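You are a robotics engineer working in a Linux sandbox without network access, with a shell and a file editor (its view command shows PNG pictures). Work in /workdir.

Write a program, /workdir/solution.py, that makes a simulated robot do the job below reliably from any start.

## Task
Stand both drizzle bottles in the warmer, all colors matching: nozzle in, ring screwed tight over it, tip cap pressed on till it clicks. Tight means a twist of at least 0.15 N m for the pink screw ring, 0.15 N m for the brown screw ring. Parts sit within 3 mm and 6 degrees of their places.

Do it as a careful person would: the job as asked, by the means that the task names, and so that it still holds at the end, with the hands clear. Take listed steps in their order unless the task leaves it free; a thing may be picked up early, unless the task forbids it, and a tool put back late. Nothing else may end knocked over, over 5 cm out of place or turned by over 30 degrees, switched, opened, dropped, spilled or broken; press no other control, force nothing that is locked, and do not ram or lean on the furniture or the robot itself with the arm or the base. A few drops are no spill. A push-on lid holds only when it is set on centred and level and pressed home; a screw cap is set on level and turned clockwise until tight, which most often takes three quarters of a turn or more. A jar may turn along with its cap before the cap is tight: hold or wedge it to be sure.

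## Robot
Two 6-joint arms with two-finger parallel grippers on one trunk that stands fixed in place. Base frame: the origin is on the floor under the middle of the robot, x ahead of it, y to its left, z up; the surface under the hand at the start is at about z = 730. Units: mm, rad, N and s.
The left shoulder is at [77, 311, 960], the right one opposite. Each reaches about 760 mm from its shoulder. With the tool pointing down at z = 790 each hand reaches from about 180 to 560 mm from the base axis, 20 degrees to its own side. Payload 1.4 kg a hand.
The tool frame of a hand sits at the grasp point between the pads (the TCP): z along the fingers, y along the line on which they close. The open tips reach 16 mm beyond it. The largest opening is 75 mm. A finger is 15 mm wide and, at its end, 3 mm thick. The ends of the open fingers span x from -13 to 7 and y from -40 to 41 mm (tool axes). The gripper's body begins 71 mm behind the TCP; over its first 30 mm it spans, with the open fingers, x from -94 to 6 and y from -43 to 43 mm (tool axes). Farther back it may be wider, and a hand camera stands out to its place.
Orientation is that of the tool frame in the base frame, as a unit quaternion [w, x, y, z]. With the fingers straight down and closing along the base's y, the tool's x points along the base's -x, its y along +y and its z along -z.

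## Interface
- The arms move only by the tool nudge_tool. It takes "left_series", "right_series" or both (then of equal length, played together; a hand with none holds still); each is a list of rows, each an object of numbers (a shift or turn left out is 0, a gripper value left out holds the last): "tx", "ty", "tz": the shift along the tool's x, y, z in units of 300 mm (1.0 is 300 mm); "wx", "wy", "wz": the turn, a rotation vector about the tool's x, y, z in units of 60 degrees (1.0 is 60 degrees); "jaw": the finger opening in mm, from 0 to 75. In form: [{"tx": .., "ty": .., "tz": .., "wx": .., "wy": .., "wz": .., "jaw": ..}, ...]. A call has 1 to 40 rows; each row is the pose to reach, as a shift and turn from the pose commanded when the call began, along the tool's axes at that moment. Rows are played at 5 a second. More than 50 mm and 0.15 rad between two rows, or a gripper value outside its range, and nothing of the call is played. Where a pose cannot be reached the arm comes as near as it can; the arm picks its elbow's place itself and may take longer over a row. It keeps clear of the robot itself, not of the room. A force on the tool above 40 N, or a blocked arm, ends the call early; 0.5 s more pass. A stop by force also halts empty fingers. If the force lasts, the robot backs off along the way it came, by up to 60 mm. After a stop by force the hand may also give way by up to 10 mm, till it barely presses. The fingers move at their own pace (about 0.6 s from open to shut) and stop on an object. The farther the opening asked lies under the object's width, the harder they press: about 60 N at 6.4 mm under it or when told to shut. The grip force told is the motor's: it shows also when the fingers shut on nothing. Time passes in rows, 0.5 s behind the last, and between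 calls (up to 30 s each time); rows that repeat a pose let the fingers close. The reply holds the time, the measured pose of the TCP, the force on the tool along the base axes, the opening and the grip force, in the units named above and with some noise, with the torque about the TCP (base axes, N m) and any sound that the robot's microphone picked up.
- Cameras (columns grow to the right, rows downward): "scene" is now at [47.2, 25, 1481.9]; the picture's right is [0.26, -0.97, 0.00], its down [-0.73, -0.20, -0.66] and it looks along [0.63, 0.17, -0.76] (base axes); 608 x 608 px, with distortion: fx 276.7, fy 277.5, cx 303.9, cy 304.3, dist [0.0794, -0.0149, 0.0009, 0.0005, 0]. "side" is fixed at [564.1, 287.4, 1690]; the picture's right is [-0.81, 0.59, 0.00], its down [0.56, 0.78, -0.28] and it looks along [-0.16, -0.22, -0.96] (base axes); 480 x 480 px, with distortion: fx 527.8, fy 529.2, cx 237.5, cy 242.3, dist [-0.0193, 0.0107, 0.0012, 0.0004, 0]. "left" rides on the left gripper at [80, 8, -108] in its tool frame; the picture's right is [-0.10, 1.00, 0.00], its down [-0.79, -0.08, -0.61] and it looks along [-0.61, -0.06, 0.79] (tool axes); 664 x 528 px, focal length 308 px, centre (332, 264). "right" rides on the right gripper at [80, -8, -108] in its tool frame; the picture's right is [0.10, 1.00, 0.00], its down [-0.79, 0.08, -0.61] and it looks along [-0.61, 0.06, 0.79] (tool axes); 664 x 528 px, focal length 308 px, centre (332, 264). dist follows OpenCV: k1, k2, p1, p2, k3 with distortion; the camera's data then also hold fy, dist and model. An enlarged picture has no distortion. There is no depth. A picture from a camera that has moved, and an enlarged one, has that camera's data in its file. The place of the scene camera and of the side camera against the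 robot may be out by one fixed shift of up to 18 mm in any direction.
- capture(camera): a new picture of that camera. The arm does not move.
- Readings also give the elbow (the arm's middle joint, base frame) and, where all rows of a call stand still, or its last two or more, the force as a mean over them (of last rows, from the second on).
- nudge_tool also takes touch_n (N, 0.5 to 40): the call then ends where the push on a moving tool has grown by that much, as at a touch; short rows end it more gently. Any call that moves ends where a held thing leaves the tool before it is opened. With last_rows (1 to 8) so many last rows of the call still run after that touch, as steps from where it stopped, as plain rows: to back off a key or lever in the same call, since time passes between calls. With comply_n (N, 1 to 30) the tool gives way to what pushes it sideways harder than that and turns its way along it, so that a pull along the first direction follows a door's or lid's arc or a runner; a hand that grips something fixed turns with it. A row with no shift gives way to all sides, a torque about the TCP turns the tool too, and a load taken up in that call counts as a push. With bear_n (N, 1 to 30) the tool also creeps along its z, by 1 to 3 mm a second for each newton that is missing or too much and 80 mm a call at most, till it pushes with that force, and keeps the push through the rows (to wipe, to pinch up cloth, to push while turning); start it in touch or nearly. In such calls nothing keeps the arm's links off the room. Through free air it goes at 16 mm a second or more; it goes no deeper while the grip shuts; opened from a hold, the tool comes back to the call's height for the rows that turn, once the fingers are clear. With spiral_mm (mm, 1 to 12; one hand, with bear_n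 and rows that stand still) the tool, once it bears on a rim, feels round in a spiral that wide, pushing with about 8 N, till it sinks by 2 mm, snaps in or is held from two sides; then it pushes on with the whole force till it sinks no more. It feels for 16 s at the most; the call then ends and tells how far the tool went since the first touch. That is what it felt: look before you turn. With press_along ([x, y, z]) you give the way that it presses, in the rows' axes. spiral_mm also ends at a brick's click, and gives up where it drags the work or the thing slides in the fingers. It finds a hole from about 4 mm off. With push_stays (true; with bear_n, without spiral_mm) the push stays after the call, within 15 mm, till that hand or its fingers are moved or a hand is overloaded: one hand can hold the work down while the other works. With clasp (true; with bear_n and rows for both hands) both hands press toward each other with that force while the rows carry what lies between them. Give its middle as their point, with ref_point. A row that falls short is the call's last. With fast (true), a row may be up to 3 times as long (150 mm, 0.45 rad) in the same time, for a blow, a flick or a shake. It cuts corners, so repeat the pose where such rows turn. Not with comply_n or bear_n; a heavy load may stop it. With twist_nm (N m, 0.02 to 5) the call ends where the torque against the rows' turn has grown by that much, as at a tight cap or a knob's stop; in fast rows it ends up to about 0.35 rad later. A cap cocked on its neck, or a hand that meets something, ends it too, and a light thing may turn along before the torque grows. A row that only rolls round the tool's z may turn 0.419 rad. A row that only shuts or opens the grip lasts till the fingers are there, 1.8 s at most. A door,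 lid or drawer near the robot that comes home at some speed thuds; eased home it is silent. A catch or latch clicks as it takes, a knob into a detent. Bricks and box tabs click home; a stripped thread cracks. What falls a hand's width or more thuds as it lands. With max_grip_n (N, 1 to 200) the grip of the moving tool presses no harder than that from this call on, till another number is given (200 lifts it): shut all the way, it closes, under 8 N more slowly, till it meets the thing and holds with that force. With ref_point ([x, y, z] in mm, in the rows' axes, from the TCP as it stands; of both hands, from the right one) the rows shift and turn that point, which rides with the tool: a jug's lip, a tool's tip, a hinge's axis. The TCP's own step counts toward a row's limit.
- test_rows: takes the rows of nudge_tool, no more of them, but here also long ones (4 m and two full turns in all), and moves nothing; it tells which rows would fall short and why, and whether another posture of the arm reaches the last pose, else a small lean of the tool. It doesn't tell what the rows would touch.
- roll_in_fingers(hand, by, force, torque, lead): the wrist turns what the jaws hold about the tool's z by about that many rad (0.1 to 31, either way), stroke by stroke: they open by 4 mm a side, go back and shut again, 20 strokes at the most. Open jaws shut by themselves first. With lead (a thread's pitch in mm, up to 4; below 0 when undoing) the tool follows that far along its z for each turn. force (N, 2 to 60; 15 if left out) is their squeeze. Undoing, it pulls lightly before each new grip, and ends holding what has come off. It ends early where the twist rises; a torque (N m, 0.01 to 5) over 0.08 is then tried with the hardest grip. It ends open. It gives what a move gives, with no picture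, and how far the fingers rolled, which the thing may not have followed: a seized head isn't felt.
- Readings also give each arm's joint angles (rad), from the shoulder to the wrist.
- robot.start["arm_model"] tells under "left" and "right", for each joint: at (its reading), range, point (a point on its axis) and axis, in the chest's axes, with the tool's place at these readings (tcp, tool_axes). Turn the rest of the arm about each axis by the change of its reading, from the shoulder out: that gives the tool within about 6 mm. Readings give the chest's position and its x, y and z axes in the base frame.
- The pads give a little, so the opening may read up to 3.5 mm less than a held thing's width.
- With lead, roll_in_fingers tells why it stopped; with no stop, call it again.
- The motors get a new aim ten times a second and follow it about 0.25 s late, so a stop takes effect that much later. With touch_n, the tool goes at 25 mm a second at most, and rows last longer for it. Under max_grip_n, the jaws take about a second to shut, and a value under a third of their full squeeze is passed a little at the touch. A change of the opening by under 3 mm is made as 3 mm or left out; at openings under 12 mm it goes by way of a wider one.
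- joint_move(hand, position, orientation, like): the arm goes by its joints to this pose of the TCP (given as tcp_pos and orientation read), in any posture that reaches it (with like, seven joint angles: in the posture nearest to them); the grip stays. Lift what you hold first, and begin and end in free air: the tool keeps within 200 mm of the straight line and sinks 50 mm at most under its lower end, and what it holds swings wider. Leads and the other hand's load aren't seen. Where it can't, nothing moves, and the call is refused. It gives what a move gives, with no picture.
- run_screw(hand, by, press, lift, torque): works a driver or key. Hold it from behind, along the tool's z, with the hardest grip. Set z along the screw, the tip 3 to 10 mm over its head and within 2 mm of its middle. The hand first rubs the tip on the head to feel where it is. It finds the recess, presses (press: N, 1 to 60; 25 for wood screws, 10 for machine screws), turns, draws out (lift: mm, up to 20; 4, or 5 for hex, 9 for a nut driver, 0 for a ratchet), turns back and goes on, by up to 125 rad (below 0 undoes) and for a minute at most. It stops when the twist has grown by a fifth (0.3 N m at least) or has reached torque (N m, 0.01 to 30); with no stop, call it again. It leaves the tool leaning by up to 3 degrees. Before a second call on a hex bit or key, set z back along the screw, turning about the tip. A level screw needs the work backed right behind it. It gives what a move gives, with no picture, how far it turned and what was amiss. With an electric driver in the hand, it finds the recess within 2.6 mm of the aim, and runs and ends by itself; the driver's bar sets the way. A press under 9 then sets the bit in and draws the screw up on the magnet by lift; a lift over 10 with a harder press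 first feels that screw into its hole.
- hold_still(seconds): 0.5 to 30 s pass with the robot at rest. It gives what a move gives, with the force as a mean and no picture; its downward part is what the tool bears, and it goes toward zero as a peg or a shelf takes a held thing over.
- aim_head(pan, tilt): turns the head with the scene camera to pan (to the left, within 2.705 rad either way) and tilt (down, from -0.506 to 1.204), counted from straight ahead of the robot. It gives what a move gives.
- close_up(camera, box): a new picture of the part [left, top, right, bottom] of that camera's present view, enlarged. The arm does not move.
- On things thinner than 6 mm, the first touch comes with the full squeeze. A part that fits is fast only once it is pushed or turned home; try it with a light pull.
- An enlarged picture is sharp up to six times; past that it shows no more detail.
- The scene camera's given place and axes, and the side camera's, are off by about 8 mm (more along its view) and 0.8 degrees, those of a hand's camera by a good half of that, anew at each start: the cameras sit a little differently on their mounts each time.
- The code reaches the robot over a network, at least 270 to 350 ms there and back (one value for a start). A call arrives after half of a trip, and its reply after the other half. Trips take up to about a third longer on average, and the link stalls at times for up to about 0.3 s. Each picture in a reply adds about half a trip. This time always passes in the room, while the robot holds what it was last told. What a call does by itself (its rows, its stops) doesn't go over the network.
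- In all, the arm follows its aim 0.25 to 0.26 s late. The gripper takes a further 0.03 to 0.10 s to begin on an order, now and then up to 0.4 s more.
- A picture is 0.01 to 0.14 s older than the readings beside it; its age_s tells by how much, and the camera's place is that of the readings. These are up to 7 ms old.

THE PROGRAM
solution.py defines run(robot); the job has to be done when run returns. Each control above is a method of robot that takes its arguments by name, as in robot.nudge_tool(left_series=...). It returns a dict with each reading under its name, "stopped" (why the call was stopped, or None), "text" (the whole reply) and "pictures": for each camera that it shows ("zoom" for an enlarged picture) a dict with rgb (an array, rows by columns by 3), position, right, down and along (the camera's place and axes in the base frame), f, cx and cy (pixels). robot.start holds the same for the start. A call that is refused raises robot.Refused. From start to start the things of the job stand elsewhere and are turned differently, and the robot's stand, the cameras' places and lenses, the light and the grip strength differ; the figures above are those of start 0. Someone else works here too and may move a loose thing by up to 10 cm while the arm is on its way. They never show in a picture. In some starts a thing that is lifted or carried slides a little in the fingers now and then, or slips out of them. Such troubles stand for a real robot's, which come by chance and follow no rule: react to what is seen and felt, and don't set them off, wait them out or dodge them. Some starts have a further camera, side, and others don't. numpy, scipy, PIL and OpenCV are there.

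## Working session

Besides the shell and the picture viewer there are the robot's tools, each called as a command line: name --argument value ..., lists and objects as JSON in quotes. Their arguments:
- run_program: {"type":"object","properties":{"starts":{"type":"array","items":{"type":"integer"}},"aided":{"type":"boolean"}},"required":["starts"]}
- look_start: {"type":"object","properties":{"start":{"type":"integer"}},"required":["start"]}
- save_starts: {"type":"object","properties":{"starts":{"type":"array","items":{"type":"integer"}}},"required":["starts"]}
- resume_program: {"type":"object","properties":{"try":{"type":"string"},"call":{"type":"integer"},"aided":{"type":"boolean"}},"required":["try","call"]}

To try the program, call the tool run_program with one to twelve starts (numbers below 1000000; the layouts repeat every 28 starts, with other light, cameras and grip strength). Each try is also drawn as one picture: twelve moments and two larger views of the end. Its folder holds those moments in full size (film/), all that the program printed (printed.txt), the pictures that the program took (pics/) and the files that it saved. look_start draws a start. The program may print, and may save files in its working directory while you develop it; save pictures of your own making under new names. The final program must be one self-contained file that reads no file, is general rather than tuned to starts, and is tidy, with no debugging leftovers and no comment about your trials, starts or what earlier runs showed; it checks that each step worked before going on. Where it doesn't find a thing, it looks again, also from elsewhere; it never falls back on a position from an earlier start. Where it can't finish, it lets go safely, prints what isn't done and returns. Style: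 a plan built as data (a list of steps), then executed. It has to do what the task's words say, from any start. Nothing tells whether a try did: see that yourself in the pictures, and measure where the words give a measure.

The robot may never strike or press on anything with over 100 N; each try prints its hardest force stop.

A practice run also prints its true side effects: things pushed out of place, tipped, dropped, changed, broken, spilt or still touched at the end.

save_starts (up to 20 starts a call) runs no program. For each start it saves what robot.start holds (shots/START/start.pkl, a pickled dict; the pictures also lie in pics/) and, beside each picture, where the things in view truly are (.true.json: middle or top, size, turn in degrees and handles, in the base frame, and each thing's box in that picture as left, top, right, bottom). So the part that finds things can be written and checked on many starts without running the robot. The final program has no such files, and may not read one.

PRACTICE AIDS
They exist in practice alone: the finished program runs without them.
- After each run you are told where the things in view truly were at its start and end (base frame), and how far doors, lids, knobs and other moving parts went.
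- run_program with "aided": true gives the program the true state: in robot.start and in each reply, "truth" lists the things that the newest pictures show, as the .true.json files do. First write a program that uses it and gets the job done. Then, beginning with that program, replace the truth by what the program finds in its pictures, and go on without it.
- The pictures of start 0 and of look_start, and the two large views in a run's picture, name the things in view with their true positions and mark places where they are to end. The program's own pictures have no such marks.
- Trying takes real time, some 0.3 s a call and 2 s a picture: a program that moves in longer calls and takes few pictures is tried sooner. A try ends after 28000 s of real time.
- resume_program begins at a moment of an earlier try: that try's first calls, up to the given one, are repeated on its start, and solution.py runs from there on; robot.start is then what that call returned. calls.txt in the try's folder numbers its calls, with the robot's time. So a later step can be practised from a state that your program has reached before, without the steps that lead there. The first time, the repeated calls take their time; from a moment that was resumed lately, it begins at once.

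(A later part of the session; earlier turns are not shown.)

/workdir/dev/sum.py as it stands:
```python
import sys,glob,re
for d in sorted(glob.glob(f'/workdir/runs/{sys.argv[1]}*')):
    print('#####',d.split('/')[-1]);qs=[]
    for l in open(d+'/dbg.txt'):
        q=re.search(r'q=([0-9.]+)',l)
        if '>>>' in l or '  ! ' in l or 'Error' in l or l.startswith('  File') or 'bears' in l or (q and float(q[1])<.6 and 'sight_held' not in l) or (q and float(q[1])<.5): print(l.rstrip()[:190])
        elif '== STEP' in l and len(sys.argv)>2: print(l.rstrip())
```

run_program --starts '[1,2,3,4]' --aided true

```text
start 1: the program ran to its end; ended at 862 s after 381 calls; force stops 0; side effects: none; picture: runs/016_start1/film.png
truly, at the start (base frame, mm): bottle warmer middle [478.0, 179.0, 752.0], turned 50.0 degrees; pink drizzle bottle middle [529.0, 347.0, 788.0], turned -96.0 degrees; pink nozzle middle [495.0, -15.0, 755.0], turned 107.0 degrees; brown drizzle bottle middle [543.0, 426.0, 788.0], turned -96.0 degrees; brown nozzle middle [456.0, -90.0, 755.0], turned 107.0 degrees; pink screw ring middle [473.0, -148.0, 742.0], turned 107.0 degrees; pink tip cap middle [515.0, -72.0, 745.0], turned 107.0 degrees; brown screw ring middle [438.0, -33.0, 742.0], turned 107.0 degrees; brown tip cap middle [531.0, -130.0, 745.0], turned 107.0 degrees; nozzle tray middle [484.0, -81.0, 735.0], turned -73.0 degrees; bottle tray middle [533.0, 387.0, 735.0], turned -96.0 degrees
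truly, at the end (base frame, mm): bottle warmer middle [478.0, 179.0, 752.0], turned 50.0 degrees; pink drizzle bottle middle [449.0, 145.0, 792.0], turned -131.0 degrees; pink nozzle middle [449.0, 145.0, 860.0], turned 129.0 degrees; brown drizzle bottle middle [508.0, 213.0, 792.0], turned -131.0 degrees; brown nozzle middle [508.0, 213.0, 860.0], turned 133.0 degrees; pink screw ring middle [449.0, 145.0, 844.0], turned 117.0 degrees; pink tip cap middle [449.0, 145.0, 876.0], turned 129.0 degrees; brown screw ring middle [508.0, 213.0, 844.0], turned 128.0 degrees; brown tip cap middle [508.0, 213.0, 876.0], turned 143.0 degrees; bottle tray middle [533.0, 387.0, 735.0], turned -96.0 degrees; nozzle tray middle [484.0, -81.0, 735.0], turned -73.0 degrees
All done.

start 2: the program ran to its end; ended at 937 s after 407 calls; force stops 0; side effects: none; picture: runs/016_start2/film.png
truly, at the start (base frame, mm): bottle warmer middle [530.0, 132.0, 752.0], turned -20.0 degrees; pink drizzle bottle middle [467.0, 334.0, 788.0], turned -120.0 degrees; pink nozzle middle [526.0, 8.0, 755.0], turned 90.0 degrees; brown drizzle bottle middle [512.0, 400.0, 788.0], turned -120.0 degrees; brown nozzle middle [466.0, -51.0, 755.0], turned 90.0 degrees; pink screw ring middle [466.0, -111.0, 742.0], turned 90.0 degrees; pink tip cap middle [528.0, -52.0, 745.0], turned 90.0 degrees; brown screw ring middle [466.0, 9.0, 742.0], turned 90.0 degrees; brown tip cap middle [526.0, -112.0, 745.0], turned 90.0 degrees; nozzle tray middle [496.0, -51.0, 735.0], turned -90.0 degrees; bottle tray middle [487.0, 368.0, 735.0], turned -120.0 degrees
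truly, at the end (base frame, mm): bottle warmer middle [530.0, 132.0, 752.0], turned -20.0 degrees; pink drizzle bottle middle [488.0, 147.0, 792.0], turned -110.0 degrees; pink nozzle middle [489.0, 147.0, 860.0], turned 105.0 degrees; brown drizzle bottle middle [572.0, 116.0, 792.0], turned 158.0 degrees; brown nozzle middle [572.0, 116.0, 860.0], turned 98.0 degrees; pink screw ring middle [488.0, 147.0, 844.0], turned 104.0 degrees; pink tip cap middle [489.0, 147.0, 876.0], turned 110.0 degrees; brown screw ring middle [572.0, 116.0, 844.0], turned 96.0 degrees; brown tip cap middle [572.0, 116.0, 876.0], turned 108.0 degrees; bottle tray middle [487.0, 368.0, 735.0], turned -120.0 degrees; nozzle tray middle [496.0, -51.0, 735.0], turned -90.0 degrees
All done.

start 3: the program ran to its end; ended at 946 s after 428 calls; force stops 0; side effects: pink cap is still touched; picture: runs/016_start3/film.png
truly, at the start (base frame, mm): bottle warmer middle [507.0, 165.0, 752.0], turned 179.0 degrees; pink drizzle bottle middle [532.0, 377.0, 788.0], turned -91.0 degrees; pink nozzle middle [528.0, -49.0, 755.0], turned 87.0 degrees; brown drizzle bottle middle [539.0, 457.0, 788.0], turned -91.0 degrees; brown nozzle middle [465.0, -106.0, 755.0], turned 87.0 degrees; pink screw ring middle [462.0, -166.0, 742.0], turned 87.0 degrees; pink tip cap middle [527.0, -109.0, 745.0], turned 87.0 degrees; brown screw ring middle [468.0, -46.0, 742.0], turned 87.0 degrees; brown tip cap middle [522.0, -168.0, 745.0], turned 87.0 degrees; nozzle tray middle [495.0, -107.0, 735.0], turned -93.0 degrees; bottle tray middle [533.0, 417.0, 735.0], turned -91.0 degrees
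truly, at the end (base frame, mm): bottle warmer middle [507.0, 165.0, 752.0], turned 179.0 degrees; pink drizzle bottle middle [552.0, 164.0, 792.0], turned -93.0 degrees; pink nozzle middle [552.0, 163.0, 860.0], turned 176.0 degrees; brown drizzle bottle middle [462.0, 166.0, 792.0], turned -93.0 degrees; brown nozzle middle [462.0, 166.0, 860.0], turned 101.0 degrees; pink screw ring middle [552.0, 164.0, 844.0], turned 107.0 degrees; pink tip cap middle [348.0, -8.0, 806.0], turned 58.0 degrees; brown screw ring middle [462.0, 166.0, 844.0], turned 94.0 degrees; brown tip cap middle [522.0, -168.0, 745.0], turned 87.0 degrees; nozzle tray middle [495.0, -107.0, 735.0], turned -93.0 degrees
Setback (put the pink nozzle in its bottle): the fingers missed the pink nozzle
Setback (put the pink nozzle in its bottle): the fingers missed the pink nozzle
Setback (press the pink cap on): the pink cap is not seen in the hand
Setback (press the pink cap on): the pink cap is not seen in the hand
Setback (press the pink cap on): the pink cap is not seen in the hand
Setback (press the pink cap on): the pink cap is not seen in the hand
Setback (press the pink cap on): the pink cap is not seen in the hand
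Setback (press the pink cap on): the pink cap is not seen in the hand
Setback (press the brown cap on): the pink cap is not seen in the hand
Setback (press the brown cap on): the pink cap is not seen in the hand
Setback (press the brown cap on): the pink cap is not seen in the hand
Setback (press the brown cap on): the pink cap is not seen in the hand
Setback (press the brown cap on): the pink cap is not seen in the hand
Setback (press the brown cap on): the pink cap is not seen in the hand
Setback (take the hands clear): the pink cap is not seen in the hand
Setback (take the hands clear): the pink cap is not seen in the hand
Setback (take the hands clear): the pink cap is not seen in the hand
Setback (take the hands clear): the pink cap is not seen in the hand
Setback (take the hands clear): the pink cap is not seen in the hand
Setback (take the hands clear): the pink cap is not seen in the hand
Not done: press the pink cap on; press the brown cap on; take the hands clear

start 4: the program ran to its end; ended at 400 s after 169 calls; force stops 0; side effects: none; picture: runs/016_start4/film.png
truly, at the start (base frame, mm): bottle warmer middle [513.0, 113.0, 752.0], turned -179.0 degrees; pink drizzle bottle middle [490.0, 373.0, 788.0], turned -103.0 degrees; pink nozzle middle [525.0, -48.0, 755.0], turned 91.0 degrees; brown drizzle bottle middle [513.0, 450.0, 788.0], turned -103.0 degrees; brown nozzle middle [467.0, -109.0, 755.0], turned 91.0 degrees; pink screw ring middle [468.0, -169.0, 742.0], turned 91.0 degrees; pink tip cap middle [529.0, -107.0, 745.0], turned 91.0 degrees; brown screw ring middle [465.0, -49.0, 742.0], turned 91.0 degrees; brown tip cap middle [528.0, -167.0, 745.0], turned 91.0 degrees; nozzle tray middle [497.0,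 -108.0, 735.0], turned -89.0 degrees; bottle tray middle [499.0, 412.0, 735.0], turned -103.0 degrees
truly, at the end (base frame, mm): bottle warmer middle [513.0, 113.0, 752.0], turned -179.0 degrees; pink drizzle bottle middle [329.0, -8.0, 784.0], turned 180.0 degrees; pink nozzle middle [525.0, -48.0, 755.0], turned 91.0 degrees; brown drizzle bottle middle [292.0, 494.0, 754.0], turned -133.0 degrees; brown nozzle middle [467.0, -109.0, 755.0], turned 91.0 degrees; pink screw ring middle [468.0, -169.0, 742.0], turned 91.0 degrees; pink tip cap middle [529.0, -107.0, 745.0], turned 91.0 degrees; brown screw ring middle [465.0, -49.0, 742.0], turned 91.0 degrees; brown tip cap middle [528.0, -167.0, 745.0], turned 91.0 degrees; bottle tray middle [499.0, 412.0, 735.0], turned -103.0 degrees; nozzle tray middle [497.0, -108.0, 735.0], turned -89.0 degrees
Setback (stand the pink bottle in its pocket): the cream warmer is not seen from the left hand
Setback (stand the pink bottle in its pocket): the cream warmer is not seen from the left hand
Setback (stand the pink bottle in its pocket): the cream warmer is not seen from the left hand
Setback (stand the pink bottle in its pocket): the cream warmer is not seen from the left hand
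Setback (stand the pink bottle in its pocket): the cream warmer is not seen from the left hand
Setback (stand the pink bottle in its pocket): the cream warmer is not seen from the left hand
Setback (stand the brown bottle in its pocket): the cream warmer is not seen from the left hand
Setback (stand the brown bottle in its pocket): the brown bottle has slipped out of the fingers
CRASH
```

```bash
cd /workdir; python3 dev/sum.py 016 s
```

```text
##### 016_start1
0 == STEP 1 get the arms ready t=0
10 == STEP 2 find the warmer and all parts t=14
15 == STEP 3 read the labels on the warmer t=16
20 == STEP 4 stand the brown bottle in its pocket t=30
54 == STEP 5 stand the pink bottle in its pocket t=87
85 == STEP 6 put the brown nozzle in its bottle t=139
121 == STEP 7 put the pink nozzle in its bottle t=198
154 == STEP 8 screw the brown ring tight t=251
222      ! nudge_tool stopped in row 16 (left hand): the torque grew by the amount asked; the commanded pose is now the measured one {}
226    bears_twist True twist 0.28 drag 0.02
231    fit brown nozzle (sight<check_seat) q=0.57 n=105 at [509.2 212.2 838.7] moved [-1.3 -2.8  1.5] [-1.4  0.6 -0. ] lean 1.3
232 == STEP 9 screw the pink ring tight t=491
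299      ! nudge_tool stopped in row 16 (left hand): the torque grew by the amount asked; the commanded pose is now the measured one {}
304    bears_twist True twist 0.33 drag 0.04
310 == STEP 10 press the brown cap on t=739
326    fit brown cap (sight_held<pick) q=0.44 n=127 at [ 533.9 -129.1  750.3] moved [-0.2  0.   0.2] [-0.1 -0.6 -0. ] lean 0.4
326    fit brown cap (sight_held<pick) q=0.44 n=127 at [ 533.9 -129.1  750.3] moved [-0.2  0.   0.2] [-0.1 -0.6 -0. ] lean 0.4
326    fit brown cap (sight_held<pick) q=0.44 n=127 at [ 533.9 -129.1  750.3] moved [-0.2  0.   0.2] [-0.1 -0.6 -0. ] lean 0.4
328    fit brown cap (sight_held<aim_at_seat) q=0.47 n=127 at [509.7 211.7 907.9] moved [ 0.1 -0.  -0.1] [-0.   0.1 -0. ] lean 0.3
328    fit brown cap (sight_held<aim_at_seat) q=0.47 n=127 at [509.7 211.7 907.9] moved [ 0.1 -0.  -0.1] [-0.   0.1 -0. ] lean 0.3
328    fit brown cap (sight_held<aim_at_seat) q=0.47 n=127 at [509.7 211.7 907.9] moved [ 0.1 -0.  -0.1] [-0.   0.1 -0. ] lean 0.3
342      ! nudge_tool  {'heard': 'snap'}
349 == STEP 11 press the pink cap on t=803
363    fit pink cap (sight_held<pick) q=0.40 n=128 at [519.2 -71.8 753.4] moved [0.6 0.1 0.3] [-0.1  0.   0. ] lean 0.1
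363    fit pink cap (sight_held<pick) q=0.40 n=128 at [519.2 -71.8 753.4] moved [0.6 0.1 0.3] [-0.1  0.   0. ] lean 0.1
363    fit pink cap (sight_held<pick) q=0.40 n=128 at [519.2 -71.8 753.4] moved [0.6 0.1 0.3] [-0.1  0.   0. ] lean 0.1
365    fit pink cap (sight_held<aim_at_seat) q=0.46 n=128 at [452.1 143.2 911.4] moved [ 0. -0. -0.] [-0. -0.  0.] lean 0.4
365    fit pink cap (sight_held<aim_at_seat) q=0.46 n=128 at [452.1 143.2 911.4] moved [ 0. -0. -0.] [-0. -0.  0.] lean 0.4
365    fit pink cap (sight_held<aim_at_seat) q=0.46 n=128 at [452.1 143.2 911.4] moved [ 0. -0. -0.] [-0. -0.  0.] lean 0.4
373      ! nudge_tool  {'heard': 'snap'}
380 == STEP 12 take the hands clear t=855
381 >>> All done.
##### 016_start2
0 == STEP 1 get the arms ready t=0
10 == STEP 2 find the warmer and all parts t=15
15 == STEP 3 read the labels on the warmer t=17
20 == STEP 4 stand the brown bottle in its pocket t=34
60 == STEP 5 stand the pink bottle in its pocket t=105
93 == STEP 6 put the brown nozzle in its bottle t=162
123 == STEP 7 put the pink nozzle in its bottle t=213
152 == STEP 8 screw the brown ring tight t=265
237      ! nudge_tool stopped in row 29 (left hand): the torque grew by the amount asked; the commanded pose is now the measured one {}
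241    bears_twist True twist 0.29 drag 0.03
247 == STEP 9 screw the pink ring tight t=545
320      ! nudge_tool stopped in row 16 (left hand): the torque grew by the amount asked; the commanded pose is now the measured one {}
325    bears_twist True twist 0.36 drag 0.03
331 == STEP 10 press the brown cap on t=802
360      ! nudge_tool  {'heard': 'snap'}
367 == STEP 11 press the pink cap on t=864
399      ! nudge_tool  {'heard': 'snap'}
406 == STEP 12 take the hands clear t=930
407 >>> All done.
##### 016_start3
0 == STEP 1 get the arms ready t=0
10 == STEP 2 find the warmer and all parts t=14
17 == STEP 3 read the labels on the warmer t=16
22 == STEP 4 stand the pink bottle in its pocket t=33
58 == STEP 5 stand the brown bottle in its pocket t=93
90 == STEP 6 put the pink nozzle in its bottle t=148
102 >>> Setback (put the pink nozzle in its bottle): the fingers missed the pink nozzle
116 >>> Setback (put the pink nozzle in its bottle): the fingers missed the pink nozzle
145 == STEP 7 put the brown nozzle in its bottle t=245
175 == STEP 8 screw the pink ring tight t=295
242      ! nudge_tool stopped in row 16 (left hand): the torque grew by the amount asked; the commanded pose is now the measured one {}
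248    bears_twist True twist 0.37 drag 0.04
253    fit pink nozzle (sight<check_seat) q=0.55 n=106 at [542.6 162.3 839.5] moved [-1.  -1.6  2.5] [-1.5  0.6 -0. ] lean 1.3
254 == STEP 9 screw the brown ring tight t=542
322      ! nudge_tool stopped in row 18 (left hand): the torque grew by the amount asked; the commanded pose is now the measured one {}
328    bears_twist True twist 0.34 drag 0.03
333    fit brown nozzle (sight<check_seat) q=0.59 n=100 at [449.5 164.2 839.1] moved [-3.1 -0.4  2.1] [-1.3  1.1 -0. ] lean 1.5
334 == STEP 10 press the pink cap on t=790
352    fit pink cap (sight_held<aim_at_seat) q=0.29 n=126 at [542.9 162.3 909.5] moved [ 0.1 -0.1 -0.1] [-0.1  0.3  0. ] lean 0.2
352    fit pink cap (sight_held<aim_at_seat) q=0.29 n=126 at [542.9 162.3 909.5] moved [ 0.1 -0.1 -0.1] [-0.1  0.3  0. ] lean 0.2
352    fit pink cap (sight_held<aim_at_seat) q=0.29 n=126 at [542.9 162.3 909.5] moved [ 0.1 -0.1 -0.1] [-0.1  0.3  0. ] lean 0.2
352 >>> Setback (press the pink cap on): the pink cap is not seen in the hand
355    fit pink cap (sight_held<aim_at_seat) q=0.30 n=126 at [542.1 162.1 907.9] moved [ 0.1 -0.1 -0.1] [-0.1  0.3  0. ] lean 0.4
355    fit pink cap (sight_held<aim_at_seat) q=0.30 n=126 at [542.1 162.1 907.9] moved [ 0.1 -0.1 -0.1] [-0.1  0.3  0. ] lean 0.4
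355    fit pink cap (sight_held<aim_at_seat) q=0.30 n=126 at [542.1 162.1 907.9] moved [ 0.1 -0.1 -0.1] [-0.1  0.3  0. ] lean 0.4
355 >>> Setback (press the pink cap on): the pink cap is not seen in the hand
358    fit pink cap (sight_held<aim_at_seat) q=0.31 n=126 at [543.1 162.2 907.9] moved [ 0.1 -0.1 -0.1] [-0.1  0.3  0. ] lean 0.3
358    fit pink cap (sight_held<aim_at_seat) q=0.31 n=126 at [543.1 162.2 907.9] moved [ 0.1 -0.1 -0.1] [-0.1  0.3  0. ] lean 0.3
358    fit pink cap (sight_held<aim_at_seat) q=0.31 n=126 at [543.1 162.2 907.9] moved [ 0.1 -0.1 -0.1] [-0.1  0.3  0. ] lean 0.3
358 >>> Setback (press the pink cap on): the pink cap is not seen in the hand
361    fit pink cap (sight_held<aim_at_seat) q=0.30 n=126 at [543.  162.  905.9] moved [ 0.1 -0.1 -0.1] [-0.1  0.3  0. ] lean 0.3
361    fit pink cap (sight_held<aim_at_seat) q=0.30 n=126 at [543.  162.  905.9] moved [ 0.1 -0.1 -0.1] [-0.1  0.3  0. ] lean 0.3
361    fit pink cap (sight_held<aim_at_seat) q=0.30 n=126 at [543.  162.  905.9] moved [ 0.1 -0.1 -0.1] [-0.1  0.3  0. ] lean 0.3
361 >>> Setback (press the pink cap on): the pink cap is not seen in the hand
364    fit pink cap (sight_held<aim_at_seat) q=0.32 n=126 at [542.6 161.  906.6] moved [ 0.1 -0.1 -0.1] [-0.1  0.3  0. ] lean 0.4
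364    fit pink cap (sight_held<aim_at_seat) q=0.32 n=126 at [542.6 161.  906.6] moved [ 0.1 -0.1 -0.1] [-0.1  0.3  0. ] lean 0.4
364    fit pink cap (sight_held<aim_at_seat) q=0.32 n=126 at [542.6 161.  906.6] moved [ 0.1 -0.1 -0.1] [-0.1  0.3  0. ] lean 0.4
364 >>> Setback (press the pink cap on): the pink cap is not seen in the hand
367    fit pink cap (sight_held<aim_at_seat) q=0.30 n=126 at [542.5 161.5 908.1] moved [ 0.1 -0.1 -0.1] [-0.1  0.3  0. ] lean 0.3
367    fit pink cap (sight_held<aim_at_seat) q=0.30 n=126 at [542.5 161.5 908.1] moved [ 0.1 -0.1 -0.1] [-0.1  0.3  0. ] lean 0.3
367    fit pink cap (sight_held<aim_at_seat) q=0.30 n=126 at [542.5 161.5 908.1] moved [ 0.1 -0.1 -0.1] [-0.1  0.3 -0. ] lean 0.3
367 >>> Setback (press the pink cap on): the pink cap is not seen in the hand
368 == STEP 11 press the brown cap on t=855
371    fit pink cap (sight_held<set_down) q=0.35 n=126 at [333.4  -9.9 773.2] moved [-0.  -0.1 -0.1] [ 0.1  0.3 -0. ] lean 0.7
371    fit pink cap (sight_held<set_down) q=0.33 n=126 at [333.4  -9.9 773.2] moved [-0.  -0.1 -0.1] [ 0.1  0.3 -0. ] lean 0.7
371    fit pink cap (sight_held<set_down) q=0.35 n=126 at [333.4  -9.9 773.2] moved [-0.  -0.1 -0.1] [ 0.1  0.3 -0. ] lean 0.7
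371 >>> Setback (press the brown cap on): the pink cap is not seen in the hand
376    fit pink cap (sight_held<set_down) q=0.36 n=126 at [333.7  -9.  772.9] moved [-0.  -0.1 -0.1] [0.1 0.3 0. ] lean 0.6
376    fit pink cap (sight_held<set_down) q=0.35 n=126 at [333.7  -9.  772.9] moved [-0.  -0.1 -0.1] [0.1 0.3 0. ] lean 0.6
376    fit pink cap (sight_held<set_down) q=0.36 n=126 at [333.7  -9.  772.9] moved [-0.  -0.1 -0.1] [0.1 0.3 0. ] lean 0.6
376 >>> Setback (press the brown cap on): the pink cap is not seen in the hand
381    fit pink cap (sight_held<set_down) q=0.36 n=126 at [333.6  -9.2 772.9] moved [-0.  -0.1 -0.1] [0.1 0.3 0. ] lean 0.6
381    fit pink cap (sight_held<set_down) q=0.36 n=126 at [333.6  -9.2 772.9] moved [-0.  -0.1 -0.1] [0.1 0.3 0. ] lean 0.6
381    fit pink cap (sight_held<set_down) q=0.36 n=126 at [333.6  -9.2 772.9] moved [-0.  -0.1 -0.1] [0.1 0.3 0. ] lean 0.6
381 >>> Setback (press the brown cap on): the pink cap is not seen in the hand
386    fit pink cap (sight_held<set_down) q=0.35 n=126 at [335.1 -11.3 774.9] moved [ 0.  -0.1 -0.1] [0.1 0.3 0. ] lean 0.4
386    fit pink cap (sight_held<set_down) q=0.35 n=126 at [335.1 -11.3 774.9] moved [ 0.  -0.1 -0.1] [0.1 0.3 0. ] lean 0.4
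386    fit pink cap (sight_held<set_down) q=0.35 n=126 at [335.1 -11.3 774.9] moved [ 0.  -0.1 -0.1] [0.1 0.3 0. ] lean 0.4
386 >>> Setback (press the brown cap on): the pink cap is not seen in the hand
391    fit pink cap (sight_held<set_down) q=0.35 n=126 at [333.5  -9.4 774. ] moved [-0.  -0.1 -0.1] [0.1 0.3 0. ] lean 0.7
391    fit pink cap (sight_held<set_down) q=0.35 n=126 at [333.5  -9.4 774. ] moved [-0.  -0.1 -0.1] [0.1 0.3 0. ] lean 0.7
391    fit pink cap (sight_held<set_down) q=0.35 n=126 at [333.5  -9.4 774. ] moved [-0.  -0.1 -0.1] [0.1 0.3 0. ] lean 0.7
391 >>> Setback (press the brown cap on): the pink cap is not seen in the hand
396    fit pink cap (sight_held<set_down) q=0.34 n=126 at [333.8  -9.8 773.8] moved [ 0.  -0.1 -0.1] [0.1 0.3 0. ] lean 0.4
396    fit pink cap (sight_held<set_down) q=0.34 n=126 at [333.8  -9.8 773.8] moved [ 0.  -0.1 -0.1] [0.1 0.3 0. ] lean 0.4
396    fit pink cap (sight_held<set_down) q=0.34 n=126 at [333.8  -9.8 773.8] moved [ 0.  -0.1 -0.1] [0.1 0.3 0. ] lean 0.4
396 >>> Setback (press the brown cap on): the pink cap is not seen in the hand
398 == STEP 12 take the hands clear t=902
401    fit pink cap (sight_held<set_down) q=0.38 n=126 at [335.3 -10.  774.5] moved [ 0.  -0.1 -0.1] [0.1 0.3 0. ] lean 0.3
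401    fit pink cap (sight_held<set_down) q=0.38 n=126 at [335.3 -10.  774.5] moved [ 0.  -0.1 -0.1] [0.1 0.3 0. ] lean 0.3
401    fit pink cap (sight_held<set_down) q=0.38 n=126 at [335.3 -10.  774.5] moved [ 0.  -0.1 -0.1] [0.1 0.3 0. ] lean 0.3
401 >>> Setback (take the hands clear): the pink cap is not seen in the hand
406    fit pink cap (sight_held<set_down) q=0.36 n=126 at [334.6  -9.5 774.3] moved [ 0.  -0.1 -0.1] [ 0.1  0.3 -0. ] lean 0.6
406    fit pink cap (sight_held<set_down) q=0.36 n=126 at [334.6  -9.5 774.3] moved [ 0.  -0.1 -0.1] [ 0.1  0.3 -0. ] lean 0.6
406    fit pink cap (sight_held<set_down) q=0.36 n=126 at [334.6  -9.5 774.3] moved [ 0.  -0.1 -0.1] [0.1 0.3 0. ] lean 0.6
406 >>> Setback (take the hands clear): the pink cap is not seen in the hand
411    fit pink cap (sight_held<set_down) q=0.36 n=126 at [335.1 -10.7 774.9] moved [ 0.  -0.1 -0.1] [0.1 0.3 0. ] lean 0.5
411    fit pink cap (sight_held<set_down) q=0.36 n=126 at [335.1 -10.7 774.9] moved [ 0.  -0.1 -0.1] [0.1 0.3 0. ] lean 0.5
411    fit pink cap (sight_held<set_down) q=0.36 n=126 at [335.1 -10.7 774.9] moved [ 0.  -0.1 -0.1] [0.1 0.3 0. ] lean 0.5
411 >>> Setback (take the hands clear): the pink cap is not seen in the hand
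416    fit pink cap (sight_held<set_down) q=0.34 n=126 at [334.8  -9.7 774.8] moved [ 0.4 -0.5 -0.2] [1. 1. 0.] lean 1.3
416    fit pink cap (sight_held<set_down) q=0.34 n=126 at [334.8  -9.7 774.8] moved [ 0.4 -0.5 -0.2] [1. 1. 0.] lean 1.3
416    fit pink cap (sight_held<set_down) q=0.34 n=126 at [334.8  -9.7 774.8] moved [ 0.4 -0.5 -0.2] [1. 1. 0.] lean 1.3
416 >>> Setback (take the hands clear): the pink cap is not seen in the hand
421    fit pink cap (sight_held<set_down) q=0.32 n=126 at [335.1 -10.2 773.9] moved [ 0.4 -0.5 -0.2] [ 1.   1.1 -0. ] lean 1.7
421    fit pink cap (sight_held<set_down) q=0.32 n=126 at [335.1 -10.2 773.9] moved [ 0.4 -0.5 -0.2] [ 1.   1.1 -0. ] lean 1.7
421    fit pink cap (sight_held<set_down) q=0.32 n=126 at [335.1 -10.2 773.9] moved [ 0.4 -0.5 -0.2] [ 1.   1.1 -0. ] lean 1.7
421 >>> Setback (take the hands clear): the pink cap is not seen in the hand
426    fit pink cap (sight_held<set_down) q=0.34 n=126 at [335.  -10.5 774.9] moved [ 0.4 -0.5 -0.2] [ 1.  1. -0.] lean 1.5
426    fit pink cap (sight_held<set_down) q=0.34 n=126 at [335.  -10.5 774.9] moved [ 0.4 -0.5 -0.2] [ 1.  1. -0.] lean 1.5
426    fit pink cap (sight_held<set_down) q=0.34 n=126 at [335.  -10.5 774.9] moved [ 0.4 -0.5 -0.2] [ 1.  1. -0.] lean 1.5
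426 >>> Setback (take the hands clear): the pink cap is not seen in the hand
428 >>> Not done: press the pink cap on; press the brown cap on; take the hands clear
##### 016_start4
0 == STEP 1 get the arms ready t=0
10 == STEP 2 find the warmer and all parts t=15
15 == STEP 3 read the labels on the warmer t=17
22 == STEP 4 stand the pink bottle in its pocket t=42
40    fit cream warmer (sight<aim_at_seat) q=0.47 n=92 at [521.3 112.8 731.9] moved [ 0.9 -0.9 -0.3] [-0.4 -0.5  0.9] lean 0.6
50 >>> Setback (stand the pink bottle in its pocket): the cream warmer is not seen from the left hand
54    fit cream warmer (sight<aim_at_seat) q=0.05 n=81 at [504.6 112.5 731.9] moved [3.7 1.2 1.9] [ 0.  -0.4  0.2] lean 0.4
64 >>> Setback (stand the pink bottle in its pocket): the cream warmer is not seen from the left hand
67    fit pink bottle (sight_held<aim_at_seat) q=0.37 n=289 at [542.5 115.6 799.1] moved [ 2.   0.  -1.9] [1.4 3.  1.1] lean 3.5
68    fit cream warmer (sight<aim_at_seat) q=0.05 n=83 at [500.3 112.5 732.2] moved [-0.6  1.4  2.2] [-0.2 -0.3  0.2] lean 0.4
78 >>> Setback (stand the pink bottle in its pocket): the cream warmer is not seen from the left hand
82    fit cream warmer (sight<aim_at_seat) q=0.04 n=87 at [500.7 112.8 731.8] moved [-0.3  1.   1.8] [ 0.7 -0.5  0.2] lean 0.9
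92 >>> Setback (stand the pink bottle in its pocket): the cream warmer is not seen from the left hand
95    fit pink bottle (sight_held<aim_at_seat) q=0.43 n=280 at [545.9 112.6 801.7] moved [-0.1  0.4  2.2] [-0.  -0.5  1.4] lean 0.4
96    fit cream warmer (sight<aim_at_seat) q=0.18 n=79 at [504.9 113.3 731.9] moved [4.  1.2 1.9] [ 1.1 -0.4  0.2] lean 1.2
106 >>> Setback (stand the pink bottle in its pocket): the cream warmer is not seen from the left hand
110    fit cream warmer (sight<aim_at_seat) q=0.04 n=82 at [502.6 113.  732. ] moved [1.6 1.3 2. ] [ 0.6 -0.5  0.2] lean 0.8
120 >>> Setback (stand the pink bottle in its pocket): the cream warmer is not seen from the left hand
121 == STEP 5 stand the brown bottle in its pocket t=291
148    fit cream warmer (sight<aim_at_seat) q=0.40 n=96 at [498.9 111.3 731.4] moved [-1.7  0.4  1.4] [-0.5 -0.1 -0.1] lean 0.5
158 >>> Setback (stand the brown bottle in its pocket): the cream warmer is not seen from the left hand
162    fit cream warmer (sight<aim_at_seat) q=0.46 n=92 at [502.  111.3 731.1] moved [1.6 0.2 1.1] [-0.2  0.2 -0.1] lean 0.2
167      ! nudge_tool stopped in row 14 (left hand): the held thing left the tool; the commanded pose is now the measured one {'heard': 'thud'}
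168 >>> Setback (stand the brown bottle in its pocket): the brown bottle has slipped out of the fingers
  File "/workdir/dev/spy.py", line 83, in main
  File "/workdir/dev/main.py", line 1445, in run
  File "/workdir/dev/spy.py", line 63, in carry_out
  File "/workdir/dev/main.py", line 1425, in carry_out
  File "/workdir/dev/main.py", line 1356, in insert
  File "/workdir/dev/main.py", line 1247, in put_on
  File "/workdir/dev/main.py", line 1218, in fetch
  File "/workdir/dev/main.py", line 923, in seat
  File "/workdir/dev/main.py", line 88, in levelled
TypeError: 'NoneType' object is not subscriptable
```

```bash
cd /workdir && wc -l src/*.py dev/*.py && cat src/1_geometry.py src/2_shapes.py
```

```text
    90 src/1_geometry.py
   177 src/2_shapes.py
   257 src/3_vision.py
   354 src/4_arm.py
   572 src/5_job.py
   211 dev/5_job_old.py
     4 dev/build.py
     5 dev/ed.py
    52 dev/exp_ring.py
    20 dev/fing.py
    44 dev/fing2.py
    40 dev/kin.py
    25 dev/kin0.py
    45 dev/lib.py
  1450 dev/main.py
    16 dev/mont.py
    10 dev/mv.py
    55 dev/parts.py
     5 dev/pv.py
    21 dev/r2.py
    34 dev/shape.py
     3 dev/spied.py
    84 dev/spy.py
     7 dev/sum.py
     8 dev/sv.py
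    12 dev/t.py
    14 dev/t2.py
    31 dev/t3.py
    42 dev/t4.py
    12 dev/t5.py
    24 dev/t6.py
    21 dev/tab.py
    89 dev/vis.py
    37 dev/w2.py
    25 dev/wfit.py
  3896 total
"""Stand two drizzle bottles in their warmer and fit nozzle, screw ring and tip cap to each.

Things are found by colour with the head camera and then measured with the hand cameras, by
fitting their known outlines to the edges in enlarged pictures. Lengths are in mm, angles in
rad, and a pose is a 4 x 4 matrix. The plan is at the end of the file.
"""
from collections import namedtuple
from copy import copy
from dataclasses import dataclass

import cv2
import numpy as np
from numpy.linalg import inv, norm
from scipy.ndimage import gaussian_filter1d
from scipy.spatial.transform import Rotation

TABLE_Z = 730.0
COLOURS = ("pink", "brown")
X, Y, Z = np.eye(3)
DEG = np.pi / 180


class Setback(Exception):
    """An action did not work out; the step it belongs to may be tried again."""


# ---------------------------------------------------------------------------- geometry

def unit(v):
    return v / np.maximum(norm(v, axis=-1, keepdims=True), 1e-12)


def turn(vector):
    return cv2.Rodrigues(np.asarray(vector, float))[0]


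def turn_vector(matrix):
    return Rotation.from_matrix(matrix).as_rotvec()


def frame(rotation=np.eye(3), position=(0, 0, 0)):
    pose = np.eye(4)
    pose[:3, :3], pose[:3, 3] = rotation, position
    return pose


def apply(pose, points):
    return np.asarray(points, float) @ pose[:3, :3].T + pose[:3, 3]


def moved(pose, shift):
    return frame(position=shift) @ pose


def turned(pose, vector, about):
    rotation = turn(vector)
    return frame(rotation, about - rotation @ about) @ pose


def stepped(pose, step, about):
    return moved(turned(pose, step[3:], about), step[:3])


def step_between(start, end, point):
    """The shift of a point that rides on a pose, and the turn, from start to end."""
    return np.r_[apply(end, point) - apply(start, point), turn_vector(end[:3, :3] @ start[:3, :3].T)]


def turn_onto(a, b):
    axis = np.cross(a, b)
    return unit(axis) * np.arctan2(norm(axis), a @ b)


def heading(vector):
    return np.arctan2(vector[1], vector[0])


def wrapped(angle, period=2 * np.pi):
    return (angle + period / 2) % period - period / 2


def lean(pose):
    return np.arccos(np.clip(pose[2, 2], -1, 1))


def levelled(pose, point):
    """The pose stood upright about one of its points."""
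    return turned(pose, turn_onto(pose[:3, 2], Z), apply(pose, point))


# ---------------------------------------------------------------------------- shapes
# An edge sample is a row of six numbers: a point and the edge's direction there. Every shape has
# its origin in the middle of its foot.

def line(a, b, count, margin=0.04):
    a, b = np.array(a, float), np.array(b, float)
    share = margin + (1 - 2 * margin) * (np.arange(count) + 0.5) / count
    return np.c_[a + share[:, None] * (b - a), np.tile(unit(b - a), (count, 1))]


def loop(corners, count):
    return np.vstack([line(corner, corners[i - 1], count) for i, corner in enumerate(corners)])


def oblong(half_x, half_y, z, x=0.0):
    return np.array([(x + a * half_x, b * half_y, z) for a, b in ((1, 1), (-1, 1), (-1, -1), (1, -1))])


def circle(radius, z, count):
    angle = np.arange(count) * 2 * np.pi / count
    cos, sin = np.cos(angle), np.sin(angle)
    return np.c_[radius * cos, radius * sin, np.full(count, z), -sin, cos, np.zeros(count)]


def box_gap(points, middle, half):
    beyond = abs(points - middle) - half
    return norm(np.maximum(beyond, 0), axis=-1) + np.minimum(beyond.max(-1), 0)


class Lathe:
    """A round part. Outline and bore are (radius, height) from the foot up; rims show as edges."""
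    weight, yaws = 0.05, [0.0]

    def __init__(self, outline, rims, bore=((0, 0), (0, 1)), smooth=True):
        self.outline, self.bore, self.smooth = np.array(outline, float), np.array(bore, float), smooth
        self.rims = np.vstack([circle(r, z, 12 + int(3 * r)) for r, z in rims])
        self.radius, self.height = self.outline.max(0)
        self.middle = Z * self.height * 0.45
        self.pieces = [np.vstack([circle(*a, 24), circle(*b, 24)])[:, :3]
                       for a, b in zip(outline, outline[1:]) if b[1] > a[1]]
        self.heights = np.linspace(outline[0][1], self.height, 30)

    @staticmethod
    def radius_at(profile, z):
        return np.interp(z, profile[:, 1] + 1e-4 * np.arange(len(profile)), profile[:, 0], -1, -1)

    def edges(self, eye):
        found = [self.rims]
        for (r0, z0), (r1, z1) in zip(self.outline, self.outline[1:]):
            if self.smooth and z1 - z0 > 1.2:
                graze = (r0 + (r0 - r1) / (z1 - z0) * (z0 - eye[2])) / np.hypot(eye[0], eye[1])
                for side in (1, -1) if abs(graze) < 1 else ():
                    out = turn(Z * (heading(eye) + side * np.arccos(graze)))[:, 0]
                    found.append(line(r0 * out + z0 * Z, r1 * out + z1 * Z, int(z1 - z0) + 1, 0.1))
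        return np.vstack(found)

    def inside(self, points):
        r, z = np.hypot(points[..., 0], points[..., 1]), points[..., 2]
        return (r < self.radius_at(self.outline, z) - 0.05) & (r > self.radius_at(self.bore, z) + 0.05)

    def gap(self, points):
        r, z = np.hypot(points[:, :1], points[:, 1:2]), points[:, 2:]
        radii = np.interp(self.heights, self.outline[:, 1], self.outline[:, 0])
        return np.hypot(np.maximum(r - radii, 0), z - self.heights).min(1)


class Bottle:
    """A square body with rounded edges under a round shoulder and neck."""
    half, shoulder, rounding, height, radius = 24.0, 86.0, 5.3, 108.0, 32.0
    middle, weight, yaws = Z * 75, 2.3, np.arange(0, 90, 22.5) * DEG

    def __init__(self):
        self.neck = Lathe([(21.55, 86), (15, 93), (15, 97), (15.5, 98), (15.5, 106), (15, 106.5), (15, 108)],
                          [(15, 108), (12.4, 108), (15, 93)], [(12.4, 98), (12.4, 108.1)])
        core = self.half - self.rounding
        low, high = oblong(core, core, self.rounding), oblong(core, core, self.shoulder - self.rounding)
        self.spine = np.vstack([loop(low, 16), loop(high, 16)] + [line(a, b, 30) for a, b in zip(low, high)])
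        ball = self.rounding * unit(np.mgrid[-1:2, -1:2, -1:2].reshape(3, -1).T.astype(float))
        self.pieces = [(np.vstack([low, high])[:, None] + ball).reshape(-1, 3)] + self.neck.pieces

    def body_gap(self, points):
        half = np.array([self.half, self.half, self.shoulder / 2])
        return box_gap(points, Z * self.shoulder / 2, half - self.rounding) - self.rounding

    def edges(self, eye):
        point, along = self.spine[:, :3], self.spine[:, 3:]
        sight = eye - point
        sight -= (sight * along).sum(1, keepdims=True) * along
        graze = self.rounding / norm(sight, axis=1, keepdims=True)
        across = np.cross(along, unit(sight)) * np.sqrt(np.maximum(1 - graze ** 2, 0))
        body = np.vstack([np.c_[point + self.rounding * (side * across + graze * unit(sight)), along]
                          for side in (1, -1)])
        behind = body[:, None, :3] - np.arange(1, 9)[:, None] * unit(eye - body[:, :3])[:, None]
        return np.vstack([body[(self.body_gap(behind) > -0.15).all(1)], self.neck.edges(eye)])

    def inside(self, points):
        return (self.body_gap(points) < -0.15) | self.neck.inside(points)

    def gap(self, points):
        return np.minimum(self.body_gap(points), self.neck.gap(points))


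class Warmer:
    """A block with two chamfered square pockets and, on both long sides, a label by each."""
    half_x, half_y, height, radius = 81.0, 36.0, 45.0, 89.0
    pocket_x, mouth, pocket, chamfer_z, floor = 45.0, 27.7, 24.7, 40.0, 8.0
    middle, yaws = Z * 45, np.arange(0, 180, 15) * DEG

    def __init__(self):
        top = oblong(self.half_x, self.half_y, self.height)
        self.pieces = [np.vstack([top, top * (1, 1, 0)])]
        self.labels = {(end, side): np.array([(end * self.pocket_x + x, side * 37.2, z) for x, z in
                                              ((-19.2, 13.5), (19.2, 13.5), (19.2, 36.4), (-19.2, 36.4))])
                       for end in (1, -1) for side in (1, -1)}
        lines = [loop(label, 8) for label in self.labels.values()]
        for end in (1, -1):
            x = end * self.pocket_x
            lines += [line(top[0] * (1, end, 1), top[1] * (1, end, 1), 40, 0.01),
                      line(top[0] * (end, 1, 1), top[3] * (end, 1, 1), 14, 0.14),
                      loop(oblong(self.mouth, self.mouth, self.height, x), 12),
                      loop(oblong(self.pocket, self.pocket, self.chamfer_z, x), 8),
                      loop(oblong(self.pocket, self.pocket, self.floor, x), 6)]
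        self.lines = np.vstack(lines)

    def edges(self, eye):
        return self.lines

    def inside(self, points):
        off = np.maximum(abs(abs(points[..., 0]) - self.pocket_x), abs(points[..., 1]))
        wall = np.interp(points[..., 2], (self.chamfer_z, self.height), (self.pocket, self.mouth))
        return (self.gap(points) < -0.05) & ((off > wall + 0.05) | (points[..., 2] < self.floor - 0.05))

    def gap(self, points):
        return box_gap(points, Z * self.height / 2, (self.half_x, self.half_y, self.height / 2))


SHAPES = {
    "warmer": Warmer(),
    "bottle": Bottle(),
    "nozzle": Lathe([(9.3, 0), (10.8, 1.75), (10.8, 7.1), (15, 7.1), (15, 9.65), (9, 9.65), (9, 21.1),
                     (5.43, 27.3), (2.5, 43.3)],
                    [(9.3, 0), (10.8, 1.75), (15, 7.1), (15, 9.65), (9, 9.65), (2.5, 43.3)]),
    "ring": Lathe([(19.5, 0), (19.5, 16)], [(19.5, 0), (19.5, 16), (9.7, 16), (16.5, 0)],
                  [(16.5, -0.1), (16.5, 13), (9.7, 13), (9.7, 16.1)], smooth=False),
    "cap": Lathe([(9.5, 0), (9.5, 20.1), (8, 21.6)], [(9.5, 0), (9.5, 20.1), (8, 21.6)]),
}


@dataclass(eq=False)
class Thing:
    kind: str
    colour: str
    pose: np.ndarray = None     # None while its place is not known
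    seated: bool = False        # it is on its place in the warmer or on its bottle
    done: bool = False          # and it is made fast there

    @property
    def shape(self):
        return SHAPES[self.kind]

    @property
    def middle(self):
        return apply(self.pose, self.shape.middle)

    @property
    def points(self):
        return apply(self.pose, np.vstack(self.shape.pieces))

    @property
    def foot_z(self):
        """About how high it stands: on the table, on a tray or in a pocket of the warmer."""
        return TABLE_Z + (0 if self.kind == "warmer" else Warmer.floor if self.seated else 3)

    def __str__(self):
        return f"{self.colour} {self.kind}"
```

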